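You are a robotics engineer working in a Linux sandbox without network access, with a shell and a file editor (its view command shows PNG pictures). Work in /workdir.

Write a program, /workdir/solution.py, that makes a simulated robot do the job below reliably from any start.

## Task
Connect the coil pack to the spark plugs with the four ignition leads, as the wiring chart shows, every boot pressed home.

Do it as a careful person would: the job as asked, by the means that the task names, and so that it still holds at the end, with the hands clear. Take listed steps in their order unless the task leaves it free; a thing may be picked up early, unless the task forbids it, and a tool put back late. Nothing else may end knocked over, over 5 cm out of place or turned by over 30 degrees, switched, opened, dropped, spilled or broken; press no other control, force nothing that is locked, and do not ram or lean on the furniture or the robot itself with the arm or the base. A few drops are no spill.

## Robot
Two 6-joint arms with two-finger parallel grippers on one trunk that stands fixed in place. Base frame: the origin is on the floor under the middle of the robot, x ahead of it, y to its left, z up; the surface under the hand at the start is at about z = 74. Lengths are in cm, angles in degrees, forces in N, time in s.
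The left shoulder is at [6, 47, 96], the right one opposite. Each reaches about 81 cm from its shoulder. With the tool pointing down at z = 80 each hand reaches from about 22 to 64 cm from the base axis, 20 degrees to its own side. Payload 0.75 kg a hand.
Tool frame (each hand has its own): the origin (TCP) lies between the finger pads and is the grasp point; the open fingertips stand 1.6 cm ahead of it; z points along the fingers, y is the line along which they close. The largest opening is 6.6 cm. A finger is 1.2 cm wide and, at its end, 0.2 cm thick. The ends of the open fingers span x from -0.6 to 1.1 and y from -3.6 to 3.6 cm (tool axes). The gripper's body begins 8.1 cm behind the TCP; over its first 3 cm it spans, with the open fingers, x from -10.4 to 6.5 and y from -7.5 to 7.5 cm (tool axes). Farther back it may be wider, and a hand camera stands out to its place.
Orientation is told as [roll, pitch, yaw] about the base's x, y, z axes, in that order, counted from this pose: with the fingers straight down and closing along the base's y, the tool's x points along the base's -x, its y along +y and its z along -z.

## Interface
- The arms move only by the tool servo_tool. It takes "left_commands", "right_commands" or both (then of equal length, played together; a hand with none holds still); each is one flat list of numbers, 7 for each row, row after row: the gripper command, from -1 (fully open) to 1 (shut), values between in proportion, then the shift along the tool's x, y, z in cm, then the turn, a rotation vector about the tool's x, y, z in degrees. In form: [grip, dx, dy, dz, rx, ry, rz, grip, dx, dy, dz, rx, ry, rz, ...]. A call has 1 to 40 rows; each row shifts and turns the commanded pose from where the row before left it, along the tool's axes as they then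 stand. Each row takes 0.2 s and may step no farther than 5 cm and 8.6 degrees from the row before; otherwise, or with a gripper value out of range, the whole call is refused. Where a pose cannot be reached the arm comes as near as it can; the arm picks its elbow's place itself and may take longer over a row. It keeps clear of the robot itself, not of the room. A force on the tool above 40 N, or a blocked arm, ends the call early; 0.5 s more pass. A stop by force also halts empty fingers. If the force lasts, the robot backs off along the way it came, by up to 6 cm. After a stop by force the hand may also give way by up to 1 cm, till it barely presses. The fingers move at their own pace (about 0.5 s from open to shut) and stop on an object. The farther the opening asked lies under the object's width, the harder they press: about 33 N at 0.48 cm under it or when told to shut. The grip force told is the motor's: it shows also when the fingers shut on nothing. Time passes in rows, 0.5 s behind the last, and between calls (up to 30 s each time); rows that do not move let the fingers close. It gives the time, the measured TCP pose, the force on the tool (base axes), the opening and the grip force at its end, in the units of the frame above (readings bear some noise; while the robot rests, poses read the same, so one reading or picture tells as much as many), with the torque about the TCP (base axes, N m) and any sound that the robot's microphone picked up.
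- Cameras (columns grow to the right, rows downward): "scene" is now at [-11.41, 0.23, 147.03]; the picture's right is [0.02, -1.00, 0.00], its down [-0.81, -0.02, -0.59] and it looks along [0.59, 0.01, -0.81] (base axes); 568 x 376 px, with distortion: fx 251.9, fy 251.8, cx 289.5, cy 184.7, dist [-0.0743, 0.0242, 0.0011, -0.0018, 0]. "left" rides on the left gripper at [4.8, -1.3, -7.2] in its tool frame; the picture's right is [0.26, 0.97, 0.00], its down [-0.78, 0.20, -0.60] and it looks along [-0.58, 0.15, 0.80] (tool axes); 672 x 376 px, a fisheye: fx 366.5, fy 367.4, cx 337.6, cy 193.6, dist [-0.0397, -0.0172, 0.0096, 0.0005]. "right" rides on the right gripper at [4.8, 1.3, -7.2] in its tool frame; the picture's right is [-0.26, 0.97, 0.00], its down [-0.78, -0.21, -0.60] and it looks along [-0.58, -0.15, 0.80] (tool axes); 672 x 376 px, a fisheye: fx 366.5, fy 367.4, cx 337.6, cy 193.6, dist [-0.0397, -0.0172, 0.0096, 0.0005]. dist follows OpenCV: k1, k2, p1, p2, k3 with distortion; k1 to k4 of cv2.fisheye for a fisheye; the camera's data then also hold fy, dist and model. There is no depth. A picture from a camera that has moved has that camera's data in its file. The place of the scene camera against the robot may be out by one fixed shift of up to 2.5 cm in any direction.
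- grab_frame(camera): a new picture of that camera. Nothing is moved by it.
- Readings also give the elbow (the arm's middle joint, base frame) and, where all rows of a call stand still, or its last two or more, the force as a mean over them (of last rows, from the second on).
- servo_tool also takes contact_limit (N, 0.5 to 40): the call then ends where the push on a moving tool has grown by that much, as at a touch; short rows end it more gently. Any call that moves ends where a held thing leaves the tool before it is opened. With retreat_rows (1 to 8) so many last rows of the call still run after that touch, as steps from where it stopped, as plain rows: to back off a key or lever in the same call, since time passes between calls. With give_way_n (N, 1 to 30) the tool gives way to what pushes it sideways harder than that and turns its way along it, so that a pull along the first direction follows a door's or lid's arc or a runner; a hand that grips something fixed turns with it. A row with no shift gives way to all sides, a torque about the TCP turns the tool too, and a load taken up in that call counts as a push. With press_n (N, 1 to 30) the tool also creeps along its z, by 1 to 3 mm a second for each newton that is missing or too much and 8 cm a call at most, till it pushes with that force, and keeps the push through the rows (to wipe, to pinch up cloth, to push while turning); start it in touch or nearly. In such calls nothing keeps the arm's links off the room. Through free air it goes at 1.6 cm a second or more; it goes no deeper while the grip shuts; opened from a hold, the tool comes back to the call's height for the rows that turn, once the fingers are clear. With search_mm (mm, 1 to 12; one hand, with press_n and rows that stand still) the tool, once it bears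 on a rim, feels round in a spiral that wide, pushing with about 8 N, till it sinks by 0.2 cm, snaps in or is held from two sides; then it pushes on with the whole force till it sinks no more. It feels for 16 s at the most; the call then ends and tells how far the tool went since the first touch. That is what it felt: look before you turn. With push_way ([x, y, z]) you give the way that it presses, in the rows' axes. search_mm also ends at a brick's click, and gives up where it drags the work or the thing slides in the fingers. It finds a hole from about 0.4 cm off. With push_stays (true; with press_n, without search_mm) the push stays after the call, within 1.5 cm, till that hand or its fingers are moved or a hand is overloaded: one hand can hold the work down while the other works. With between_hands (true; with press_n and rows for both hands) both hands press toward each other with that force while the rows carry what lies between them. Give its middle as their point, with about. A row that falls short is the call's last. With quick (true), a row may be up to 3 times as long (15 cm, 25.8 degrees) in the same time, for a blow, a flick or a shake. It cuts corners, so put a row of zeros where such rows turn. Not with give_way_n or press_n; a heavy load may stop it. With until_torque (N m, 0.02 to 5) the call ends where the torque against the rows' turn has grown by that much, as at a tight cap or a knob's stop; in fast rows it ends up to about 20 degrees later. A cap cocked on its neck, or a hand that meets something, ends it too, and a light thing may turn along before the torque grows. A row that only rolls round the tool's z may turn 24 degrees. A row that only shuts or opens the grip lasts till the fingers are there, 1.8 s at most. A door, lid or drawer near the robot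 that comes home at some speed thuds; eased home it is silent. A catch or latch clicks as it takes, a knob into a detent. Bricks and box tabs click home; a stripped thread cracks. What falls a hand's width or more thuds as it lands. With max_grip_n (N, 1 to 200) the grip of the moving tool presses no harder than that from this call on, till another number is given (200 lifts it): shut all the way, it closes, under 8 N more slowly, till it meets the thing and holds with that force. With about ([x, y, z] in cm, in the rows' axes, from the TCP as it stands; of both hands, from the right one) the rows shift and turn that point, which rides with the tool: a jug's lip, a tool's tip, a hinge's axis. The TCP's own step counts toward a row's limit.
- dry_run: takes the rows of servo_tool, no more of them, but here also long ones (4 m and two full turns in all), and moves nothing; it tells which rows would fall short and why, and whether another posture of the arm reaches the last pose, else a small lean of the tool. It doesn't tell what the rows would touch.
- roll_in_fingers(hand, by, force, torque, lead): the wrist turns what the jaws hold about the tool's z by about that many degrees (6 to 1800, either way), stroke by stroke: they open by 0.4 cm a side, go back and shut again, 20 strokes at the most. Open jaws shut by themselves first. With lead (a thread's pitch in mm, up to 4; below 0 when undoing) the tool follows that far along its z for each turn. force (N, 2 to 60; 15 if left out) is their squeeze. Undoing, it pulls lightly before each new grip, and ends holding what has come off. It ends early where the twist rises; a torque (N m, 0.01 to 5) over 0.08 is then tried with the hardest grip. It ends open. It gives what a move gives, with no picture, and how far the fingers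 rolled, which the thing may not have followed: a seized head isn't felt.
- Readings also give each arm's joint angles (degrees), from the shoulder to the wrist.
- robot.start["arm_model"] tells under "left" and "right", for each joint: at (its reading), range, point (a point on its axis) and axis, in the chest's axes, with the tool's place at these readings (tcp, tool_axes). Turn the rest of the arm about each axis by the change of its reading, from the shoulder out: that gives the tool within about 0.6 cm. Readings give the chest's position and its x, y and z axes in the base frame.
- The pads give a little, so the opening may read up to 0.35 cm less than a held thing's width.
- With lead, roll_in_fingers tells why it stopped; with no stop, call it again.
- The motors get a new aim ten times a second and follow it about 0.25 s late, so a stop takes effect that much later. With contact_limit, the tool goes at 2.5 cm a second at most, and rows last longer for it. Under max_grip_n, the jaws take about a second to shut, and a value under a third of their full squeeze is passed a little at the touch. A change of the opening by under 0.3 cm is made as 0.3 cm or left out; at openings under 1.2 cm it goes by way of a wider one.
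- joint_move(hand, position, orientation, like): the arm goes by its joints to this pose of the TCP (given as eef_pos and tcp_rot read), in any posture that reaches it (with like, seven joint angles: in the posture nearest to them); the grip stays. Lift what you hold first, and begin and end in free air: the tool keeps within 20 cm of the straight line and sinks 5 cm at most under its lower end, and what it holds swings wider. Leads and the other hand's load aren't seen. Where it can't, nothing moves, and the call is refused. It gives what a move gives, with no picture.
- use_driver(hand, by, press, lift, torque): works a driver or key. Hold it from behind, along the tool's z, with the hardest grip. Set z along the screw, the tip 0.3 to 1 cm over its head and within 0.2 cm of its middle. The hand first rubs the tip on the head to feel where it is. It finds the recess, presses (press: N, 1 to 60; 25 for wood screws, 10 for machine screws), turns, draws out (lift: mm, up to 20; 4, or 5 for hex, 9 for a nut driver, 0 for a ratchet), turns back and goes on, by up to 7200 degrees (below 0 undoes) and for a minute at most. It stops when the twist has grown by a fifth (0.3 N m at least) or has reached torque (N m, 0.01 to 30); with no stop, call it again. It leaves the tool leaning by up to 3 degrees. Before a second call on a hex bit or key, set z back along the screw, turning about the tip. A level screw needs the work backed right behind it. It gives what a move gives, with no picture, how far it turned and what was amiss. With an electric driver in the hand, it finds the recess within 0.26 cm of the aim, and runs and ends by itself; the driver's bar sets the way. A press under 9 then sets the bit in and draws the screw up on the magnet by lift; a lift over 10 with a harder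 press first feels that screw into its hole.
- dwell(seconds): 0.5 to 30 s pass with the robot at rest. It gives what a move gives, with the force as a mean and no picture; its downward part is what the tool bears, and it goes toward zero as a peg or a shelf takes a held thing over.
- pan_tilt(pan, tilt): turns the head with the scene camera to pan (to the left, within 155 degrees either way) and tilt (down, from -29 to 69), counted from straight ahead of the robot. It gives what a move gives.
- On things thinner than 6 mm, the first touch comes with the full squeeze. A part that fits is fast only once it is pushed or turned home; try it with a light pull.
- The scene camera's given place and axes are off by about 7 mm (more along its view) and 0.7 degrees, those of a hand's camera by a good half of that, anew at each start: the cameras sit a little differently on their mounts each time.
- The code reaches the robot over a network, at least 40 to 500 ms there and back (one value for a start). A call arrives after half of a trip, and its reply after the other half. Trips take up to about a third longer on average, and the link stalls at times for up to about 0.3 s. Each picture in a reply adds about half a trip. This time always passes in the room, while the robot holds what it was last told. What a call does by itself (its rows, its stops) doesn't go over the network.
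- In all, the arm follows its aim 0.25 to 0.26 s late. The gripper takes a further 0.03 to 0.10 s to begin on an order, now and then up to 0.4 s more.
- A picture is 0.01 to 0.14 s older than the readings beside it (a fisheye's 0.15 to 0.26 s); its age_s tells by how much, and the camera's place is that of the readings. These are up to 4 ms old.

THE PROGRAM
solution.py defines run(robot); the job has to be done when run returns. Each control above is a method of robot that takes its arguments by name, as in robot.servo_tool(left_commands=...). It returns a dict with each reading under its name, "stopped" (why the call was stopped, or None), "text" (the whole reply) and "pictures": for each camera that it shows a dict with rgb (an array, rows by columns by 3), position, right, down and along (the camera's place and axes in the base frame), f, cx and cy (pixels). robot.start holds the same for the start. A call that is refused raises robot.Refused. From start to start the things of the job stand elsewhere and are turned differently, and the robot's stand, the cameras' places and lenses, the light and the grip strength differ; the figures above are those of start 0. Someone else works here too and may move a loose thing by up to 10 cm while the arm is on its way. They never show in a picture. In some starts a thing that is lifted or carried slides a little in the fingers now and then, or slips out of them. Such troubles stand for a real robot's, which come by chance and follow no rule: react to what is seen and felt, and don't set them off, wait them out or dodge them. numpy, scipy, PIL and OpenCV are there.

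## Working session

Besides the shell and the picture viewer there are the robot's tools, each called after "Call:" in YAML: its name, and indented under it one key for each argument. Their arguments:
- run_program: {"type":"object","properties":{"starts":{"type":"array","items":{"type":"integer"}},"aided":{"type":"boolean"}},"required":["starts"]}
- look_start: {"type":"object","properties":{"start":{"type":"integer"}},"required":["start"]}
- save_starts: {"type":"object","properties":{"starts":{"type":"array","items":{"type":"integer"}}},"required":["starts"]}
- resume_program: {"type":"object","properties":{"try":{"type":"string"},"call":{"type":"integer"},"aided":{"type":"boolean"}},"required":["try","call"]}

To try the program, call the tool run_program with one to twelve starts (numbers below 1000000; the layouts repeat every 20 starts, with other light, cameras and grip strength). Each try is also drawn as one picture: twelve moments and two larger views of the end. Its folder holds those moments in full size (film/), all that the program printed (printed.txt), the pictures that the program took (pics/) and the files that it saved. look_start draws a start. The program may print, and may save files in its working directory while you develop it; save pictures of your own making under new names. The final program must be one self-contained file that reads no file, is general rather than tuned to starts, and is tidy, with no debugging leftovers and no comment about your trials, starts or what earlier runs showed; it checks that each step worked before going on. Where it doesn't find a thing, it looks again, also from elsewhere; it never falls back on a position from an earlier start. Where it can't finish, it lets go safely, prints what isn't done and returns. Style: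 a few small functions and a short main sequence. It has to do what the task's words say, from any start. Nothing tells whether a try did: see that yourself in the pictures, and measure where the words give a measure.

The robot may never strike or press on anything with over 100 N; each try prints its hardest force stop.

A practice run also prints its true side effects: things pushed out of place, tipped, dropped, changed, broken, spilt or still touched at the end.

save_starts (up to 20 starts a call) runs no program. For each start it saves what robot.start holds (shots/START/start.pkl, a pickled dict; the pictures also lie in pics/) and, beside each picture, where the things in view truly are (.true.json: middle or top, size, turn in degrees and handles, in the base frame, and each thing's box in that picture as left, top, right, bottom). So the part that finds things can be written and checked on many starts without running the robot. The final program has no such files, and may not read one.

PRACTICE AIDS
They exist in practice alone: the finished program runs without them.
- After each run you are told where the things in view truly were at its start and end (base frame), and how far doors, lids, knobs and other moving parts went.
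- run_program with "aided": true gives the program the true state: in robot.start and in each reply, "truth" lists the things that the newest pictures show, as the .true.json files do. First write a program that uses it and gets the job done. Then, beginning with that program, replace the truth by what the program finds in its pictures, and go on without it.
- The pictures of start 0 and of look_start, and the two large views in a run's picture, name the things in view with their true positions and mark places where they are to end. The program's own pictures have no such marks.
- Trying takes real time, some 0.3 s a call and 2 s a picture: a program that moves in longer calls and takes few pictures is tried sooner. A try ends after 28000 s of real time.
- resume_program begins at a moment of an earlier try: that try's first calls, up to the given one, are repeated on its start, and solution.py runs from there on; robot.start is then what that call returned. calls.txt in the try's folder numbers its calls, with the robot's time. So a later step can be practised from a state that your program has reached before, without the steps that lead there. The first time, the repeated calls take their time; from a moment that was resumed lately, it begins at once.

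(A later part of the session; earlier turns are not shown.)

Call:
resume_program:
  try: "035_start6"
  call: 235
  aided: true

```text
start 6: the program ran to its end; ended at 493 s after 28 calls; force stops 0; side effects: ht coil is still touched; picture: runs/044_start6/film.png
truly, at the start (base frame, cm): blue ignition lead middle [41.4, 31.1, 74.6]; long black boot middle [27.9, 30.8, 75.3], turned -78.0 degrees; short grey boot middle [30.7, 26.5, 74.8], turned -79.0 degrees; blue ignition lead middle [46.0, 19.4, 74.6]; long black boot middle [32.8, 22.2, 75.3], turned -91.0 degrees; short grey boot middle [34.5, 17.3, 74.8], turned -92.0 degrees; blue ignition lead middle [37.7, -32.8, 75.0]; long black boot middle [25.0, -27.9, 75.2], turned -101.0 degrees; short grey boot middle [26.2, -32.1, 74.9], turned -106.0 degrees; blue ignition lead middle [42.1, -38.0, 74.8]; long black boot middle [31.0, -45.7, 75.3], turned -46.0 degrees; short grey boot middle [35.4, -47.4, 74.8], turned -48.0 degrees; wiring chart middle [67.7, 3.9, 87.3], turned -83.0 degrees
truly, at the end (base frame, cm): blue ignition lead middle [41.4, 31.1, 74.6]; long black boot middle [27.9, 30.8, 75.3], turned -78.0 degrees; short grey boot middle [30.7, 26.5, 74.8], turned -79.0 degrees; blue ignition lead middle [37.0, -6.6, 92.4]; long black boot middle [43.0, -1.5, 80.2], turned -121.0 degrees; short grey boot middle [30.5, -10.4, 80.8], turned -108.0 degrees; blue ignition lead middle [41.2, -36.8, 86.9]; long black boot middle [33.7, -32.9, 76.7], turned -174.0 degrees; short grey boot middle [37.3, -36.2, 76.7], turned 177.0 degrees; blue ignition lead middle [44.0, -40.0, 110.8]; long black boot middle [43.3, -37.7, 89.9], turned 177.0 degrees; short grey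 boot middle [36.0, -47.0, 120.5], turned -37.0 degrees
37.155618928218416 head -155 pitch 75 q[  5.  12. 113.  -6.  70. -36.]
up 12 0 [('black', [25.0, -28.0, 75.0]), ('grey', [26.0, -32.0, 75.0]), ('black', [30.0, -45.0, 75.0]), ('grey', [35.0, -47.0, 87.0])]
34.958373786264076 head -155 pitch 75 q[  5.   5. 105.  -5.  84. -37.]
up 20 0 [('black', [25.0, -27.0, 75.0]), ('grey', [26.0, -32.0, 75.0]), ('black', [30.0, -45.0, 76.0]), ('grey', [35.0, -47.0, 94.0])]
23.90326688883313 head -155 pitch 75 q[  5.   2.  97.  -5.  95. -38.]
up 26 0 [('black', [25.0, -28.0, 75.0]), ('grey', [25.0, -31.0, 75.0]), ('black', [30.0, -44.0, 76.0]), ('grey', [35.0, -48.0, 100.0])]
14.519784947045807 head -155 pitch 75 q[  5.   1.  88.  -5. 104. -39.]
up 31 0 [('black', [26.0, -28.0, 75.0]), ('grey', [26.0, -31.0, 75.0]), ('black', [35.0, -40.0, 77.0]), ('grey', [35.0, -48.0, 105.0])]
14.459579214796406 head 178 pitch 84 q[  1.  -3.  85.   0. 105. -42.]
up 35 10 [('black', [25.0, -29.0, 75.0]), ('grey', [26.0, -31.0, 75.0]), ('black', [40.0, -36.0, 78.0]), ('grey', [36.0, -47.0, 109.0])]
14.230344152870785 head 80 pitch 83 q[ -3.  -6.  81.   7. 105. -45.]
up 39 20 [('black', [25.0, -29.0, 76.0]), ('grey', [27.0, -32.0, 76.0]), ('black', [39.0, -36.0, 82.0]), ('grey', [36.0, -47.0, 113.0])]
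13.936409973451305 head 58 pitch 74 q[ -8.  -9.  76.  15. 105. -47.]
up 43 30 [('black', [27.0, -29.0, 76.0]), ('grey', [29.0, -33.0, 76.0]), ('black', [39.0, -35.0, 87.0]), ('grey', [36.0, -47.0, 117.0])]
9.644792986878699 head 55 pitch 69 q[-10.  -7.  67.  20. 109. -46.]
up 47 35 [('black', [34.0, -33.0, 77.0]), ('grey', [37.0, -36.0, 77.0]), ('black', [43.0, -38.0, 90.0]), ('grey', [36.0, -47.0, 120.0])]
```

View /workdir/runs/044_start6/sheet.png

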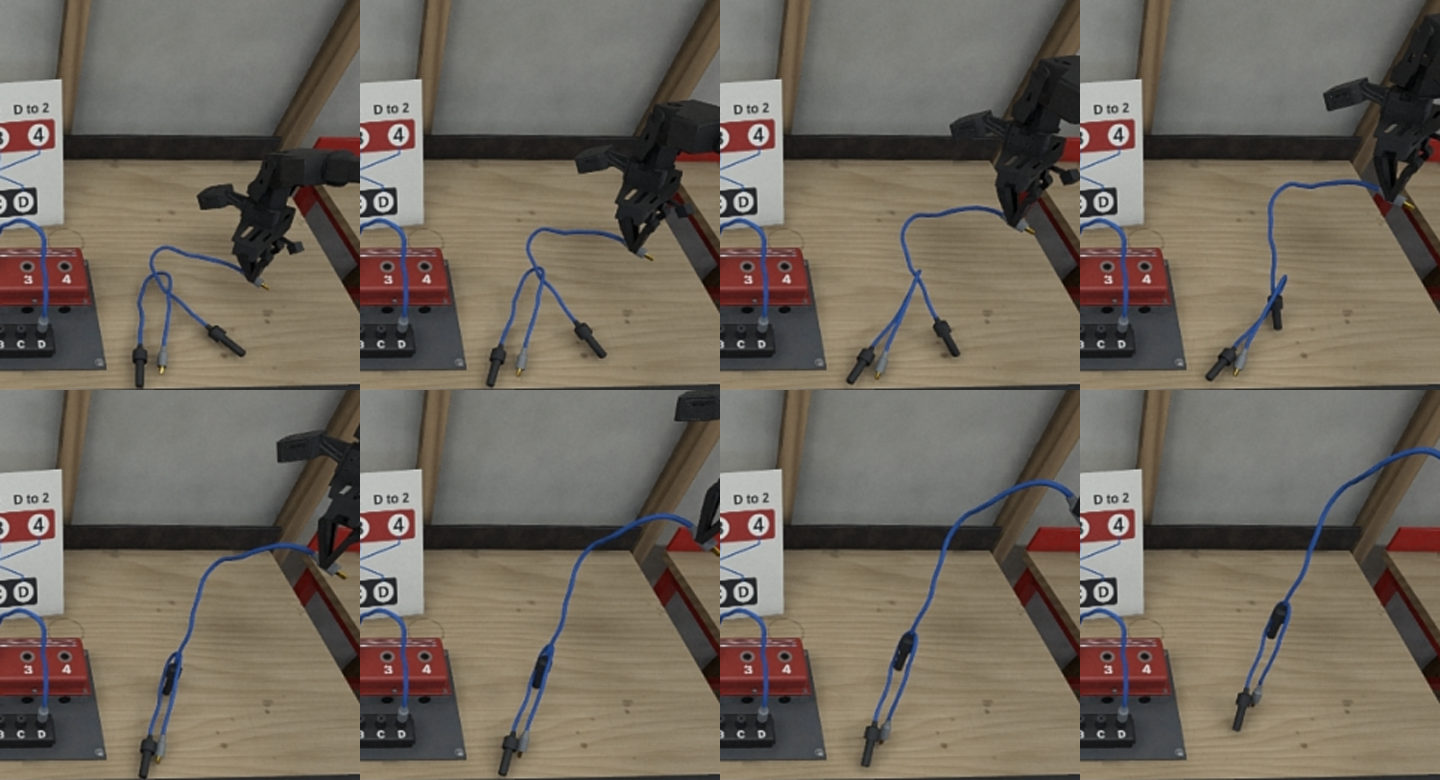

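```bash
cd /workdir; ls; ls src dev tmp | head -100; wc -l src/*.py; mkdir -p old/src5 && cp src/*.py old/src5/
```

```text
dev
old
pics
runs
shots
solution.py
src
start0
tmp
dev:
aid.py
base0.py
build.sh
ed.py
exp1.py
exp10.py
exp11.py
exp12.py
exp2.py
exp3.py
exp4.py
exp5.py
exp6.py
exp7.py
exp8.py
exp9.py
fake.py
full.py
hooks.py
lift.py
load.py
press.py
pull.py
spy.py
sweep.py

src:
10_geometry.py
20_engine.py
25_leads.py
30_arm.py
40_room.py
50_hand.py
60_job.py
90_main.py

tmp:
a.png
b.png
ba.pkl
ba0.py
ba1.py
body.py
c1.py
c2.py
c3.py
c4.py
c5.py
c6.py
c7.py
clr.py
crop.py
ends.py
fric.npy
fric.py
fric2.py
glyph.py
h.py
h2.py
k.py
kin.py
kin2.py
last.sh
m.py
m0.png
m1.png
m2.png
mont.py
notes.txt
o1
o2
r.py
s.py
t.py
t2.py
top.py
v.py
z.py
  198 src/10_geometry.py
  198 src/20_engine.py
  240 src/25_leads.py
  200 src/30_arm.py
  261 src/40_room.py
  281 src/50_hand.py
  262 src/60_job.py
   12 src/90_main.py
 1652 total
```

```bash
cd /workdir; cat src/10_geometry.py src/20_engine.py
```

```text
"""Connects the coil pack to the spark plugs as the wiring chart shows.

Lengths are in cm, angles in degrees, forces in N. Poses are 4 x 4 matrices in the base frame.
"""
import itertools
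from contextlib import suppress
from dataclasses import dataclass, field
from functools import cached_property, lru_cache, partial

import cv2
import numpy as np
from numpy.linalg import inv, norm
from scipy.optimize import least_squares, linear_sum_assignment
from scipy.spatial import cKDTree
from scipy.spatial.transform import Rotation

TABLE = 74.0
UP = np.array([0.0, 0.0, 1.0])
TOOL_DOWN = np.diag([-1.0, 1.0, -1.0])


class Trouble(Exception):
    """A step did not work out."""


# ---------------------------------------------------------------- geometry

def unit(v):
    return np.asarray(v, float) / (norm(v, axis=-1, keepdims=True) + 1e-12)


def dot(a, b):
    return (a * b).sum(-1, keepdims=True)


def transposed(R):
    return np.swapaxes(R, -1, -2)


def spin(axis, angle):
    """The rotation about the x, y or z axis (0, 1, 2). Like most helpers here, it also takes whole arrays."""
    c, s = np.cos(np.radians(angle)), np.sin(np.radians(angle))
    i, j = (axis + 1) % 3, (axis + 2) % 3
    R = np.zeros(np.shape(angle) + (3, 3))
    R[..., axis, axis], R[..., i, i], R[..., j, j], R[..., j, i], R[..., i, j] = 1, c, c, s, -s
    return R


def turn(vector):
    return cv2.Rodrigues(np.radians(np.asarray(vector, float)))[0]


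def turn_of(R):
    return Rotation.from_matrix(R).as_rotvec(degrees=True)


def pose(R, p):
    T = np.zeros(np.broadcast_shapes(np.shape(R)[:-2], np.shape(p)[:-1]) + (4, 4))
    T[..., :3, :3], T[..., :3, 3], T[..., 3, 3] = R, p, 1
    return T


def nudge(d):
    """The pose made of a rotation vector and a shift."""
    return pose(turn(d[:3]), d[3:6])


def gap(A, B):
    """The rotation vector and shift that lead from pose A to pose B, in A's axes."""
    D = inv(A) @ B
    return np.r_[turn_of(D[:3, :3]), D[:3, 3]]


def shifted(T, by):
    return pose(T[..., :3, :3], T[..., :3, 3] + by)


def apply(T, points):
    shift = T[..., :3, 3] if T.ndim == 2 or np.ndim(points) == 1 else T[..., None, :3, 3]
    return np.asarray(points, float) @ transposed(T[..., :3, :3]) + shift


def between(A, B, step):
    """Evenly spaced poses on the straight way from A to B, without A."""
    d = gap(A, B)
    n = int(max(1, np.ceil(norm(d[3:]) / step), np.ceil(norm(d[:3]) / 6)))
    return np.array([A @ nudge(d * k / n) for k in range(1, n + 1)])


def grid(*axes):
    return np.stack(np.meshgrid(*axes, indexing="ij"), -1).reshape(-1, len(axes)).astype(float)


def box_distance(points, boxes):
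    """Each point's distance from the nearest box, negative inside."""
    distance, xyz = np.inf, np.moveaxis(points, -1, 0).astype(np.float32, order="C")
    for low, high in np.float32(boxes):
        outside = np.array([np.maximum(a - x, x - b) for a, x, b in zip(low, xyz, high)])
        distance = np.minimum(distance, norm(np.maximum(outside, 0), axis=0) + np.minimum(outside.max(0), 0))
    return distance


def short(have, want):
    """How far a measure falls short of what is wanted."""
    return np.maximum(np.subtract(want, have), 0)


def best_apart(points, scores, spacing, count):
    """The indices of the best points that keep the spacing from each other."""
    scores, chosen = np.array(scores, float), []
    while len(chosen) < count and np.isfinite(scores).any():
        chosen.append(scores.argmax())
        scores[norm(points - points[chosen[-1]], axis=-1) < spacing] = -np.inf
    return chosen


# ---------------------------------------------------------------- cameras

class View:
    """A picture together with the lens and the pose of the camera that took it."""

    def __init__(self, picture):
        self.rgb = picture["rgb"].astype(np.float32)
        self.size = np.array(self.rgb.shape[1::-1])
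        self.fisheye = picture["model"] == "fisheye"
        self.k = picture["dist"]
        self.focal = np.array([picture["f"], picture["fy"]])
        self.centre = np.array([picture["cx"], picture["cy"]])
        u, _, v = np.linalg.svd(np.column_stack([picture[a] for a in ("right", "down", "along")]))
        self.T = pose(u @ v, picture["position"])
        self.depth = np.full(self.size[::-1] // 4, 999, np.float32)  # how far each ray runs clear of known things

    @property
    def eye(self):
        return self.T[:3, 3]

    def distort(self, xy):
        k, r2 = self.k, (xy ** 2).sum(-1, keepdims=True)
        if self.fisheye:
            return xy * (1 + r2 * (k[0] + r2 * (k[1] + r2 * (k[2] + r2 * k[3]))))
        p = np.array([k[3], k[2]])
        return xy * (1 + r2 * (k[0] + r2 * (k[1] + r2 * k[4])) + 2 * (xy @ p)[..., None]) + r2 * p

    def pixels(self, points, T=None):
        T = self.T if T is None else T
        P = (np.asarray(points, float) - T[:3, 3]) @ T[:3, :3]
        xy, z = P[..., :2], P[..., 2:]
        xy = unit(xy) * np.arctan2(norm(xy, axis=-1, keepdims=True), z) if self.fisheye else xy / np.maximum(z, 1)
        return self.distort(xy) * self.focal + self.centre

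    def rays(self, pixels):
        seen = (np.asarray(pixels, float) - self.centre) / self.focal
        xy = seen.copy()
        for _ in range(6):
            xy += seen - self.distort(xy)
        r = norm(xy, axis=-1, keepdims=True)
        v = [unit(xy) * np.sin(r), np.cos(r)] if self.fisheye else [xy, np.ones_like(r)]
        return unit(np.concatenate(v, -1)) @ self.T[:3, :3].T

    def on_plane(self, pixels, point, normal=UP):
        v = self.rays(pixels)
        return self.eye + v * (((point - self.eye) @ normal) / (v @ normal))[..., None]

    def block(self, T, boxes):
        """Notes that these boxes, given in the frame T, hide what lies behind them."""
        pixels = grid(*map(range, self.depth.shape))[:, ::-1] * 4 + 1.5
        eye, rays = apply(inv(T), self.eye), self.rays(pixels) @ T[:3, :3]
        for box in boxes[[box_distance(eye, [box]) > 0.5 for box in boxes]]:
            ends = (box[:, None] - eye) / (rays + 1e-9)
            near, far = ends.min(0).max(-1), ends.max(0).min(-1)
            self.depth = np.minimum(self.depth, np.where((near < far) & (near > 0), near, 999).reshape(self.depth.shape))

    def sight(self, points):
        """The points' pixels, their size in cm a pixel, and whether they are in plain view."""
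        pixels, distance = self.pixels(points), norm(points - self.eye, axis=-1)
        x, y = np.moveaxis(np.clip(pixels // 4, 0, self.size // 4 - 1).astype(int), -1, 0)
        inside = ((pixels > 1) & (pixels < self.size - 2)).all(-1)
        return pixels, distance / self.focal[0], inside & (distance < self.depth[y, x] + 0.6)


def sample(image, pixels):
    """The image's values at fractional pixels."""
    px = np.asarray(pixels, np.float32)
    flat = np.resize(px.reshape(-1, 2), (px.size // 2048 + 1, 1024, 2))
    values = cv2.remap(image, flat, None, cv2.INTER_LINEAR, borderMode=cv2.BORDER_REPLICATE)
    return values.reshape(-1, *image.shape[2:])[:px.size // 2].reshape(px.shape[:-1] + image.shape[2:])


def peak(scores):
    """The best place in a map of scores, as an offset from its middle, and the score there."""
    y, x = np.unravel_index(scores.argmax(), scores.shape)
    if not (0 < x < scores.shape[1] - 1 and 0 < y < scores.shape[0] - 1):
        return np.zeros(2), 0.0
    w = scores[y - 1:y + 2, x - 1:x + 2].astype(float)
    mixed = (w[2, 2] + w[0, 0] - w[0, 2] - w[2, 0]) / 4
    H = [[w[1, 2] + w[1, 0] - 2 * w[1, 1] - 1e-9, mixed], [mixed, w[2, 1] + w[0, 1] - 2 * w[1, 1] - 1e-9]]
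    fine = -np.linalg.solve(H, [(w[1, 2] - w[1, 0]) / 2, (w[2, 1] - w[0, 1]) / 2])
    return np.array([x, y]) + np.clip(fine, -1, 1) - (np.array(scores.shape[::-1]) - 1) / 2, w[1, 1]


# ---------------------------------------------------------------- the engine and its landmarks
# Engine frame: on the table under the middle of the plug wells, x away from the coil pack, y along the row.

WELLS = {name: np.array([0.0, 7.0 * (1.5 - i), 7.5]) for i, name in enumerate("1234")}
TOWERS = {name: np.array([-12.5, 3.6 * (1.5 - i), 6.16]) for i, name in enumerate("ABCD")}
ENGINE_BOXES = np.array([[[-18, -17.5, -5], [9, 17.5, 0.5]], [[-6.2, -15, 0], [6.2, 15, 7.5]],
                         [[-15.6, -7.7, 0], [-10.2, 7.7, 3.95]]]
                        + [[p - [0.8, 0.8, 3], p + [0.8, 0.8, 0]] for p in TOWERS.values()])
STROKES = {
    "1": [[-46, 59, 8, 86, 5, -81], [-46, -82, 55, -82]],
    "2": [[-48, 54, -23, 83, 37, 76, 47, 27, -45, -61, -54, -82, 52, -83]],
    "3": [[-50, 61, 14, 89, 51, 40, -4, 0, 48, -23, 42, -74, -18, -85, -52, -56]],
    "4": [[33, -85, 29, 92, -66, -41, 61, -45]],
    "A": [[-49, -56, 0, 63, 50, -56], [-37, -21, 38, -20]],
    "B": [[26, 0, 42, 39, 19, 55, -43, 55, -43, -55, 32, -53, 51, -28, 28, 4, -46, 3]],
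    "C": [[47, 39, 12, 60, -34, 48, -50, 0, -32, -48, 17, -58, 49, -35]],
    "D": [[41, -34, 43, 32, 14, 54, -43, 55, -43, -55, 19, -52, 48, -18, 49, 17, 41, -34]],
}


def glyph(name, width):
    """A label as an image of 100 px a cm."""
    image = np.zeros((401, 401), np.uint8)
    lines = [np.reshape(s, (-1, 2)) * [1, -1] + 200 for s in STROKES[name]]
    return cv2.polylines(image, lines, False, 255, width).astype(np.float32)


def rings(*bands):
    """Concentric discs (radius, brightness), from the largest on, as an image of 100 px a cm."""
    image = np.zeros((401, 401), np.float32)
    for radius, value in bands:
        cv2.circle(image, (200, 200), round(radius * 100), value, -1)
    return image


@dataclass(eq=False)
class Mark:
    """A flat landmark in the engine frame."""
    name: str
    point: np.ndarray
    image: np.ndarray
    half: float
    up: tuple = (1.0, 0.0, 0.0)


MARKS = (
    [Mark("well " + n, p, rings((3, 53), (1.37, 127), (0.77, 29)), 1.6) for n, p in WELLS.items()]
    + [Mark("tower " + n, p, rings((3, 57), (0.51, 125), (0.37, 29)), 0.62) for n, p in TOWERS.items()]
    + [Mark("digit " + n, p + [-3, 0, 0], glyph(n, 36), 1.35) for n, p in WELLS.items()]
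    + [Mark("letter " + n, p + [-1.9, 0, -2.21], glyph(n, 25), 0.88) for n, p in TOWERS.items()]
    + [Mark("port " + n, p + [-6, 0, -5.48], rings((3, 75), (1.18, 21)), 1.3, (0, 0, 1)) for n, p in WELLS.items()]
)


def mark_scores(view, E, mark, reach):
    """Where the mark should show, and how well it fits at each shift of up to reach pixels from there."""
    right, up, point = E[:3, :3] @ [0, -1, 0], E[:3, :3] @ mark.up, apply(E, mark.point)
    normal, distance = np.cross(right, up), norm(view.eye - point)
    middle = view.pixels(point)
    corners = view.pixels(point + mark.half * grid((-1, 1), (-1, 1)) @ [right, up])
    low, high = np.floor(corners.min(0)).astype(int), np.ceil(corners.max(0)).astype(int) + 1
    if (view.eye - point) @ normal < 0.25 * distance or (low < -reach).any() or (high > view.size + reach).any():
        return None
    px = np.stack(np.meshgrid(*map(np.arange, low, high)), -1)
    uv = (view.on_plane(px, point, normal) - point) @ np.column_stack([right, -up])
    mask = (np.abs(uv).max(-1) < mark.half) & (norm(uv, axis=-1) < 1.15 * mark.half)
    smooth = cv2.GaussianBlur(mark.image, (0, 0), 50 * distance / view.focal[0])
    template = cv2.GaussianBlur(sample(smooth, uv * 100 + 200), (0, 0), 0.7)
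    green = cv2.copyMakeBorder(view.rgb[..., 1], *[2 * reach] * 4, cv2.BORDER_CONSTANT, value=40)
    window = green[low[1] + reach:high[1] + 3 * reach, low[0] + reach:high[0] + 3 * reach]
    scores = cv2.matchTemplate(window, template, cv2.TM_CCOEFF_NORMED, mask=mask.astype(np.float32))
    return middle, np.where(np.abs(scores) < 1.001, scores, 0)


def match_near(view, E, reach):
    """The marks that show within reach cm of their expected places."""
    found = {}
    for mark in MARKS:
        _, scale, seen = view.sight(apply(E, mark.point + [-0.2, 0, 0.2]))
        result = seen and mark_scores(view, E, mark, int(np.clip(reach / scale, 3, 25)))
        if result:
            offset, score = peak(result[1])
            if score > 0.83:
                found[mark] = result[0] + offset
    return found


def match_wide(view, E, reach=90):
    """The labels and wells, found by the turn and shift of the picture that most of them agree on."""
    hits = []
    for mark in MARKS:
        result = mark.name.startswith(("well", "digit", "letter")) and mark_scores(view, E, mark, reach)
        if result:
            middle, scores = result
            for y, x in np.argwhere((scores == cv2.dilate(scores, np.ones((15, 15)))) & (scores > 0.7)):
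                hits.append((mark, complex(*middle), complex(*(middle + [x - reach, y - reach])), scores[y, x]))
    hits = sorted(hits, key=lambda h: -h[3])[:60]
    best = {}
    for a, b in itertools.combinations(hits, 2):
        scale = (a[2] - b[2]) / (a[1] - b[1]) if abs(a[1] - b[1]) > 40 else 0
        if abs(scale - 1) < 0.25:
            agreed = {h[0]: h for h in hits[::-1] if abs(a[2] + scale * (h[1] - a[1]) - h[2]) < 9}
            best = max(best, agreed, key=lambda d: sum(h[3] ** 2 for h in d.values()))
    return {mark: np.array([h[2].real, h[2].imag]) for mark, h in best.items()}


def fit_camera(view, E, found, guess, doubt):
    """Moves the view's camera to fit the marks, within the doubt (degrees, cm) of the guess. Returns the Jacobian."""
    points, seen = apply(E, [m.point for m in found]), np.array(list(found.values()))
    fit = least_squares(lambda d: np.r_[(view.pixels(points, guess @ nudge(d)) - seen).ravel() / 0.25,
                                        d / np.repeat(doubt, 3)], np.zeros(6), loss="soft_l1")
    view.T = guess @ nudge(fit.x)
    return fit.jac


def register(view, E, rough):
    """Sets the view's camera by the engine's marks. Returns the pose's covariance, or None with too few marks."""
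    guess, doubt, least = (view.T, (4, 2), 6) if rough else (view.T, (0.3, 0.12), 1)
    found = match_wide(view, E) if rough else {}
    if len(found) >= 4:
        fit_camera(view, E, found, guess, doubt)
    for reach in (0.7 if rough else 0.45, 0.2):
        found = match_near(view, E, reach)
        if len(found) < least:
            view.T = guess
            return None
        J = fit_camera(view, E, found, guess, doubt)
    return inv(J.T @ J)


def spot_engine(view):
    """The rough pose of the engine, from its red cover in a scene picture."""
    r, g, b = view.rgb.transpose(2, 0, 1)
    count, labels = cv2.connectedComponents(((r > 1.8 * g) & (r > 1.8 * b) & (r > 45)).astype(np.uint8))
    covers = []
    for i in range(1, count):
        points = view.on_plane(np.argwhere(labels == i)[:, ::-1], UP * (TABLE + 7.5))
        low, high = np.percentile(points, [2, 98], axis=0)
        middle = (low + high) / 2
        if 25 < middle[0] < 70 and abs(middle[1]) < 30 and 20 < high[1] - low[1] < 36 and 6 < high[0] - low[0] < 20:
            covers.append((len(points), middle[0] + 3.5, middle[1]))
    return pose(np.eye(3), [*max(covers)[1:], TABLE]) if covers else None


# ---------------------------------------------------------------- the wiring chart
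# Chart frame: at the middle of the board's lower edge, x into the board, y to the left, z up along it.

CHART_BOX = np.array([[[0, -21, 0], [8, 21, 30]]])
CHART_DOTS = np.array([[0, 9.25 - 8.3 * i, 20.0] for i in range(4)] + [[0, 5.3 - 5.85 * i, 6.3] for i in range(4)])


def chart_pose(place):
    x, y, yaw = np.moveaxis(place, -1, 0)
    return pose(spin(2, yaw) @ spin(1, 28), np.stack([x, y, TABLE + 0 * x], -1))


def white_dots(view, C):
    """The rays (eye, direction) to the white discs that carry the labels of a chart near the pose C."""
    pale = cv2.GaussianBlur(view.rgb.min(-1), (0, 0), 0.8)
    contours, _ = cv2.findContours((pale > 0.68 * np.percentile(pale, 95)).astype(np.uint8), cv2.RETR_LIST,
                                   cv2.CHAIN_APPROX_NONE)
    rays = []
    for contour in (c for c in contours if len(c) > 40):
        rim = view.on_plane(contour[:, 0], C[:3, 3], C[:3, 0])
        radii = norm(rim - rim.mean(0), axis=-1)
        if 1.7 < radii.mean() < 3.1 and radii.std() < 0.08 * radii.mean():
            rays.append([view.eye, view.rays(cv2.fitEllipse(contour)[0])])
    return np.reshape(rays, (-1, 2, 3))


def locate_chart(views, place):
    """The chart's place (x, y, yaw) that best explains the discs in the views, and how many of the eight show."""
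    rays = np.vstack([white_dots(view, chart_pose(place)) for view in views])
    if len(rays) < 4:
        return place, 0

    def misses(x):
        dots = apply(chart_pose(x), CHART_DOTS)[..., None, :, :]
        return norm(np.cross(dots - rays[:, :1], rays[:, 1:]), axis=-1)

    tries = np.r_[place[:2], 0] + grid(np.arange(-5, 9), np.arange(-20, 21), np.arange(-16, 17, 4))
    best = tries[np.minimum(misses(tries).min(-1), 1.5).sum(-1).argmin()]
    place = least_squares(lambda x: misses(x).min(-1), best, loss="cauchy", f_scale=0.3).x
    return place, (misses(place).min(0) < 0.6).sum()


def read_chart(views, C):
    """The tower for each well, by the blue lines between the discs; None if unclear."""
    stub, inked = [0, 0, 3.8], np.zeros((4, 4))
    for i, j in itertools.product(range(4), repeat=2):
        line = np.linspace(CHART_DOTS[i] - stub, CHART_DOTS[4 + j] + stub, 40)
        band = apply(C, line[:, None] + grid([0], *[(-0.25, 0, 0.25)] * 2))
        r, _, b = np.moveaxis([sample(view.rgb, view.pixels(band)) for view in views], -1, 0)
        inked[i, j] = ((b - r) / (b + r + 20) > 0.12).any((0, 2)).mean()
    wells, towers = linear_sum_assignment(-inked)
    return {"1234"[i]: "ABCD"[j] for i, j in zip(wells, towers)} if inked[wells, towers].min() > 0.85 else None
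```

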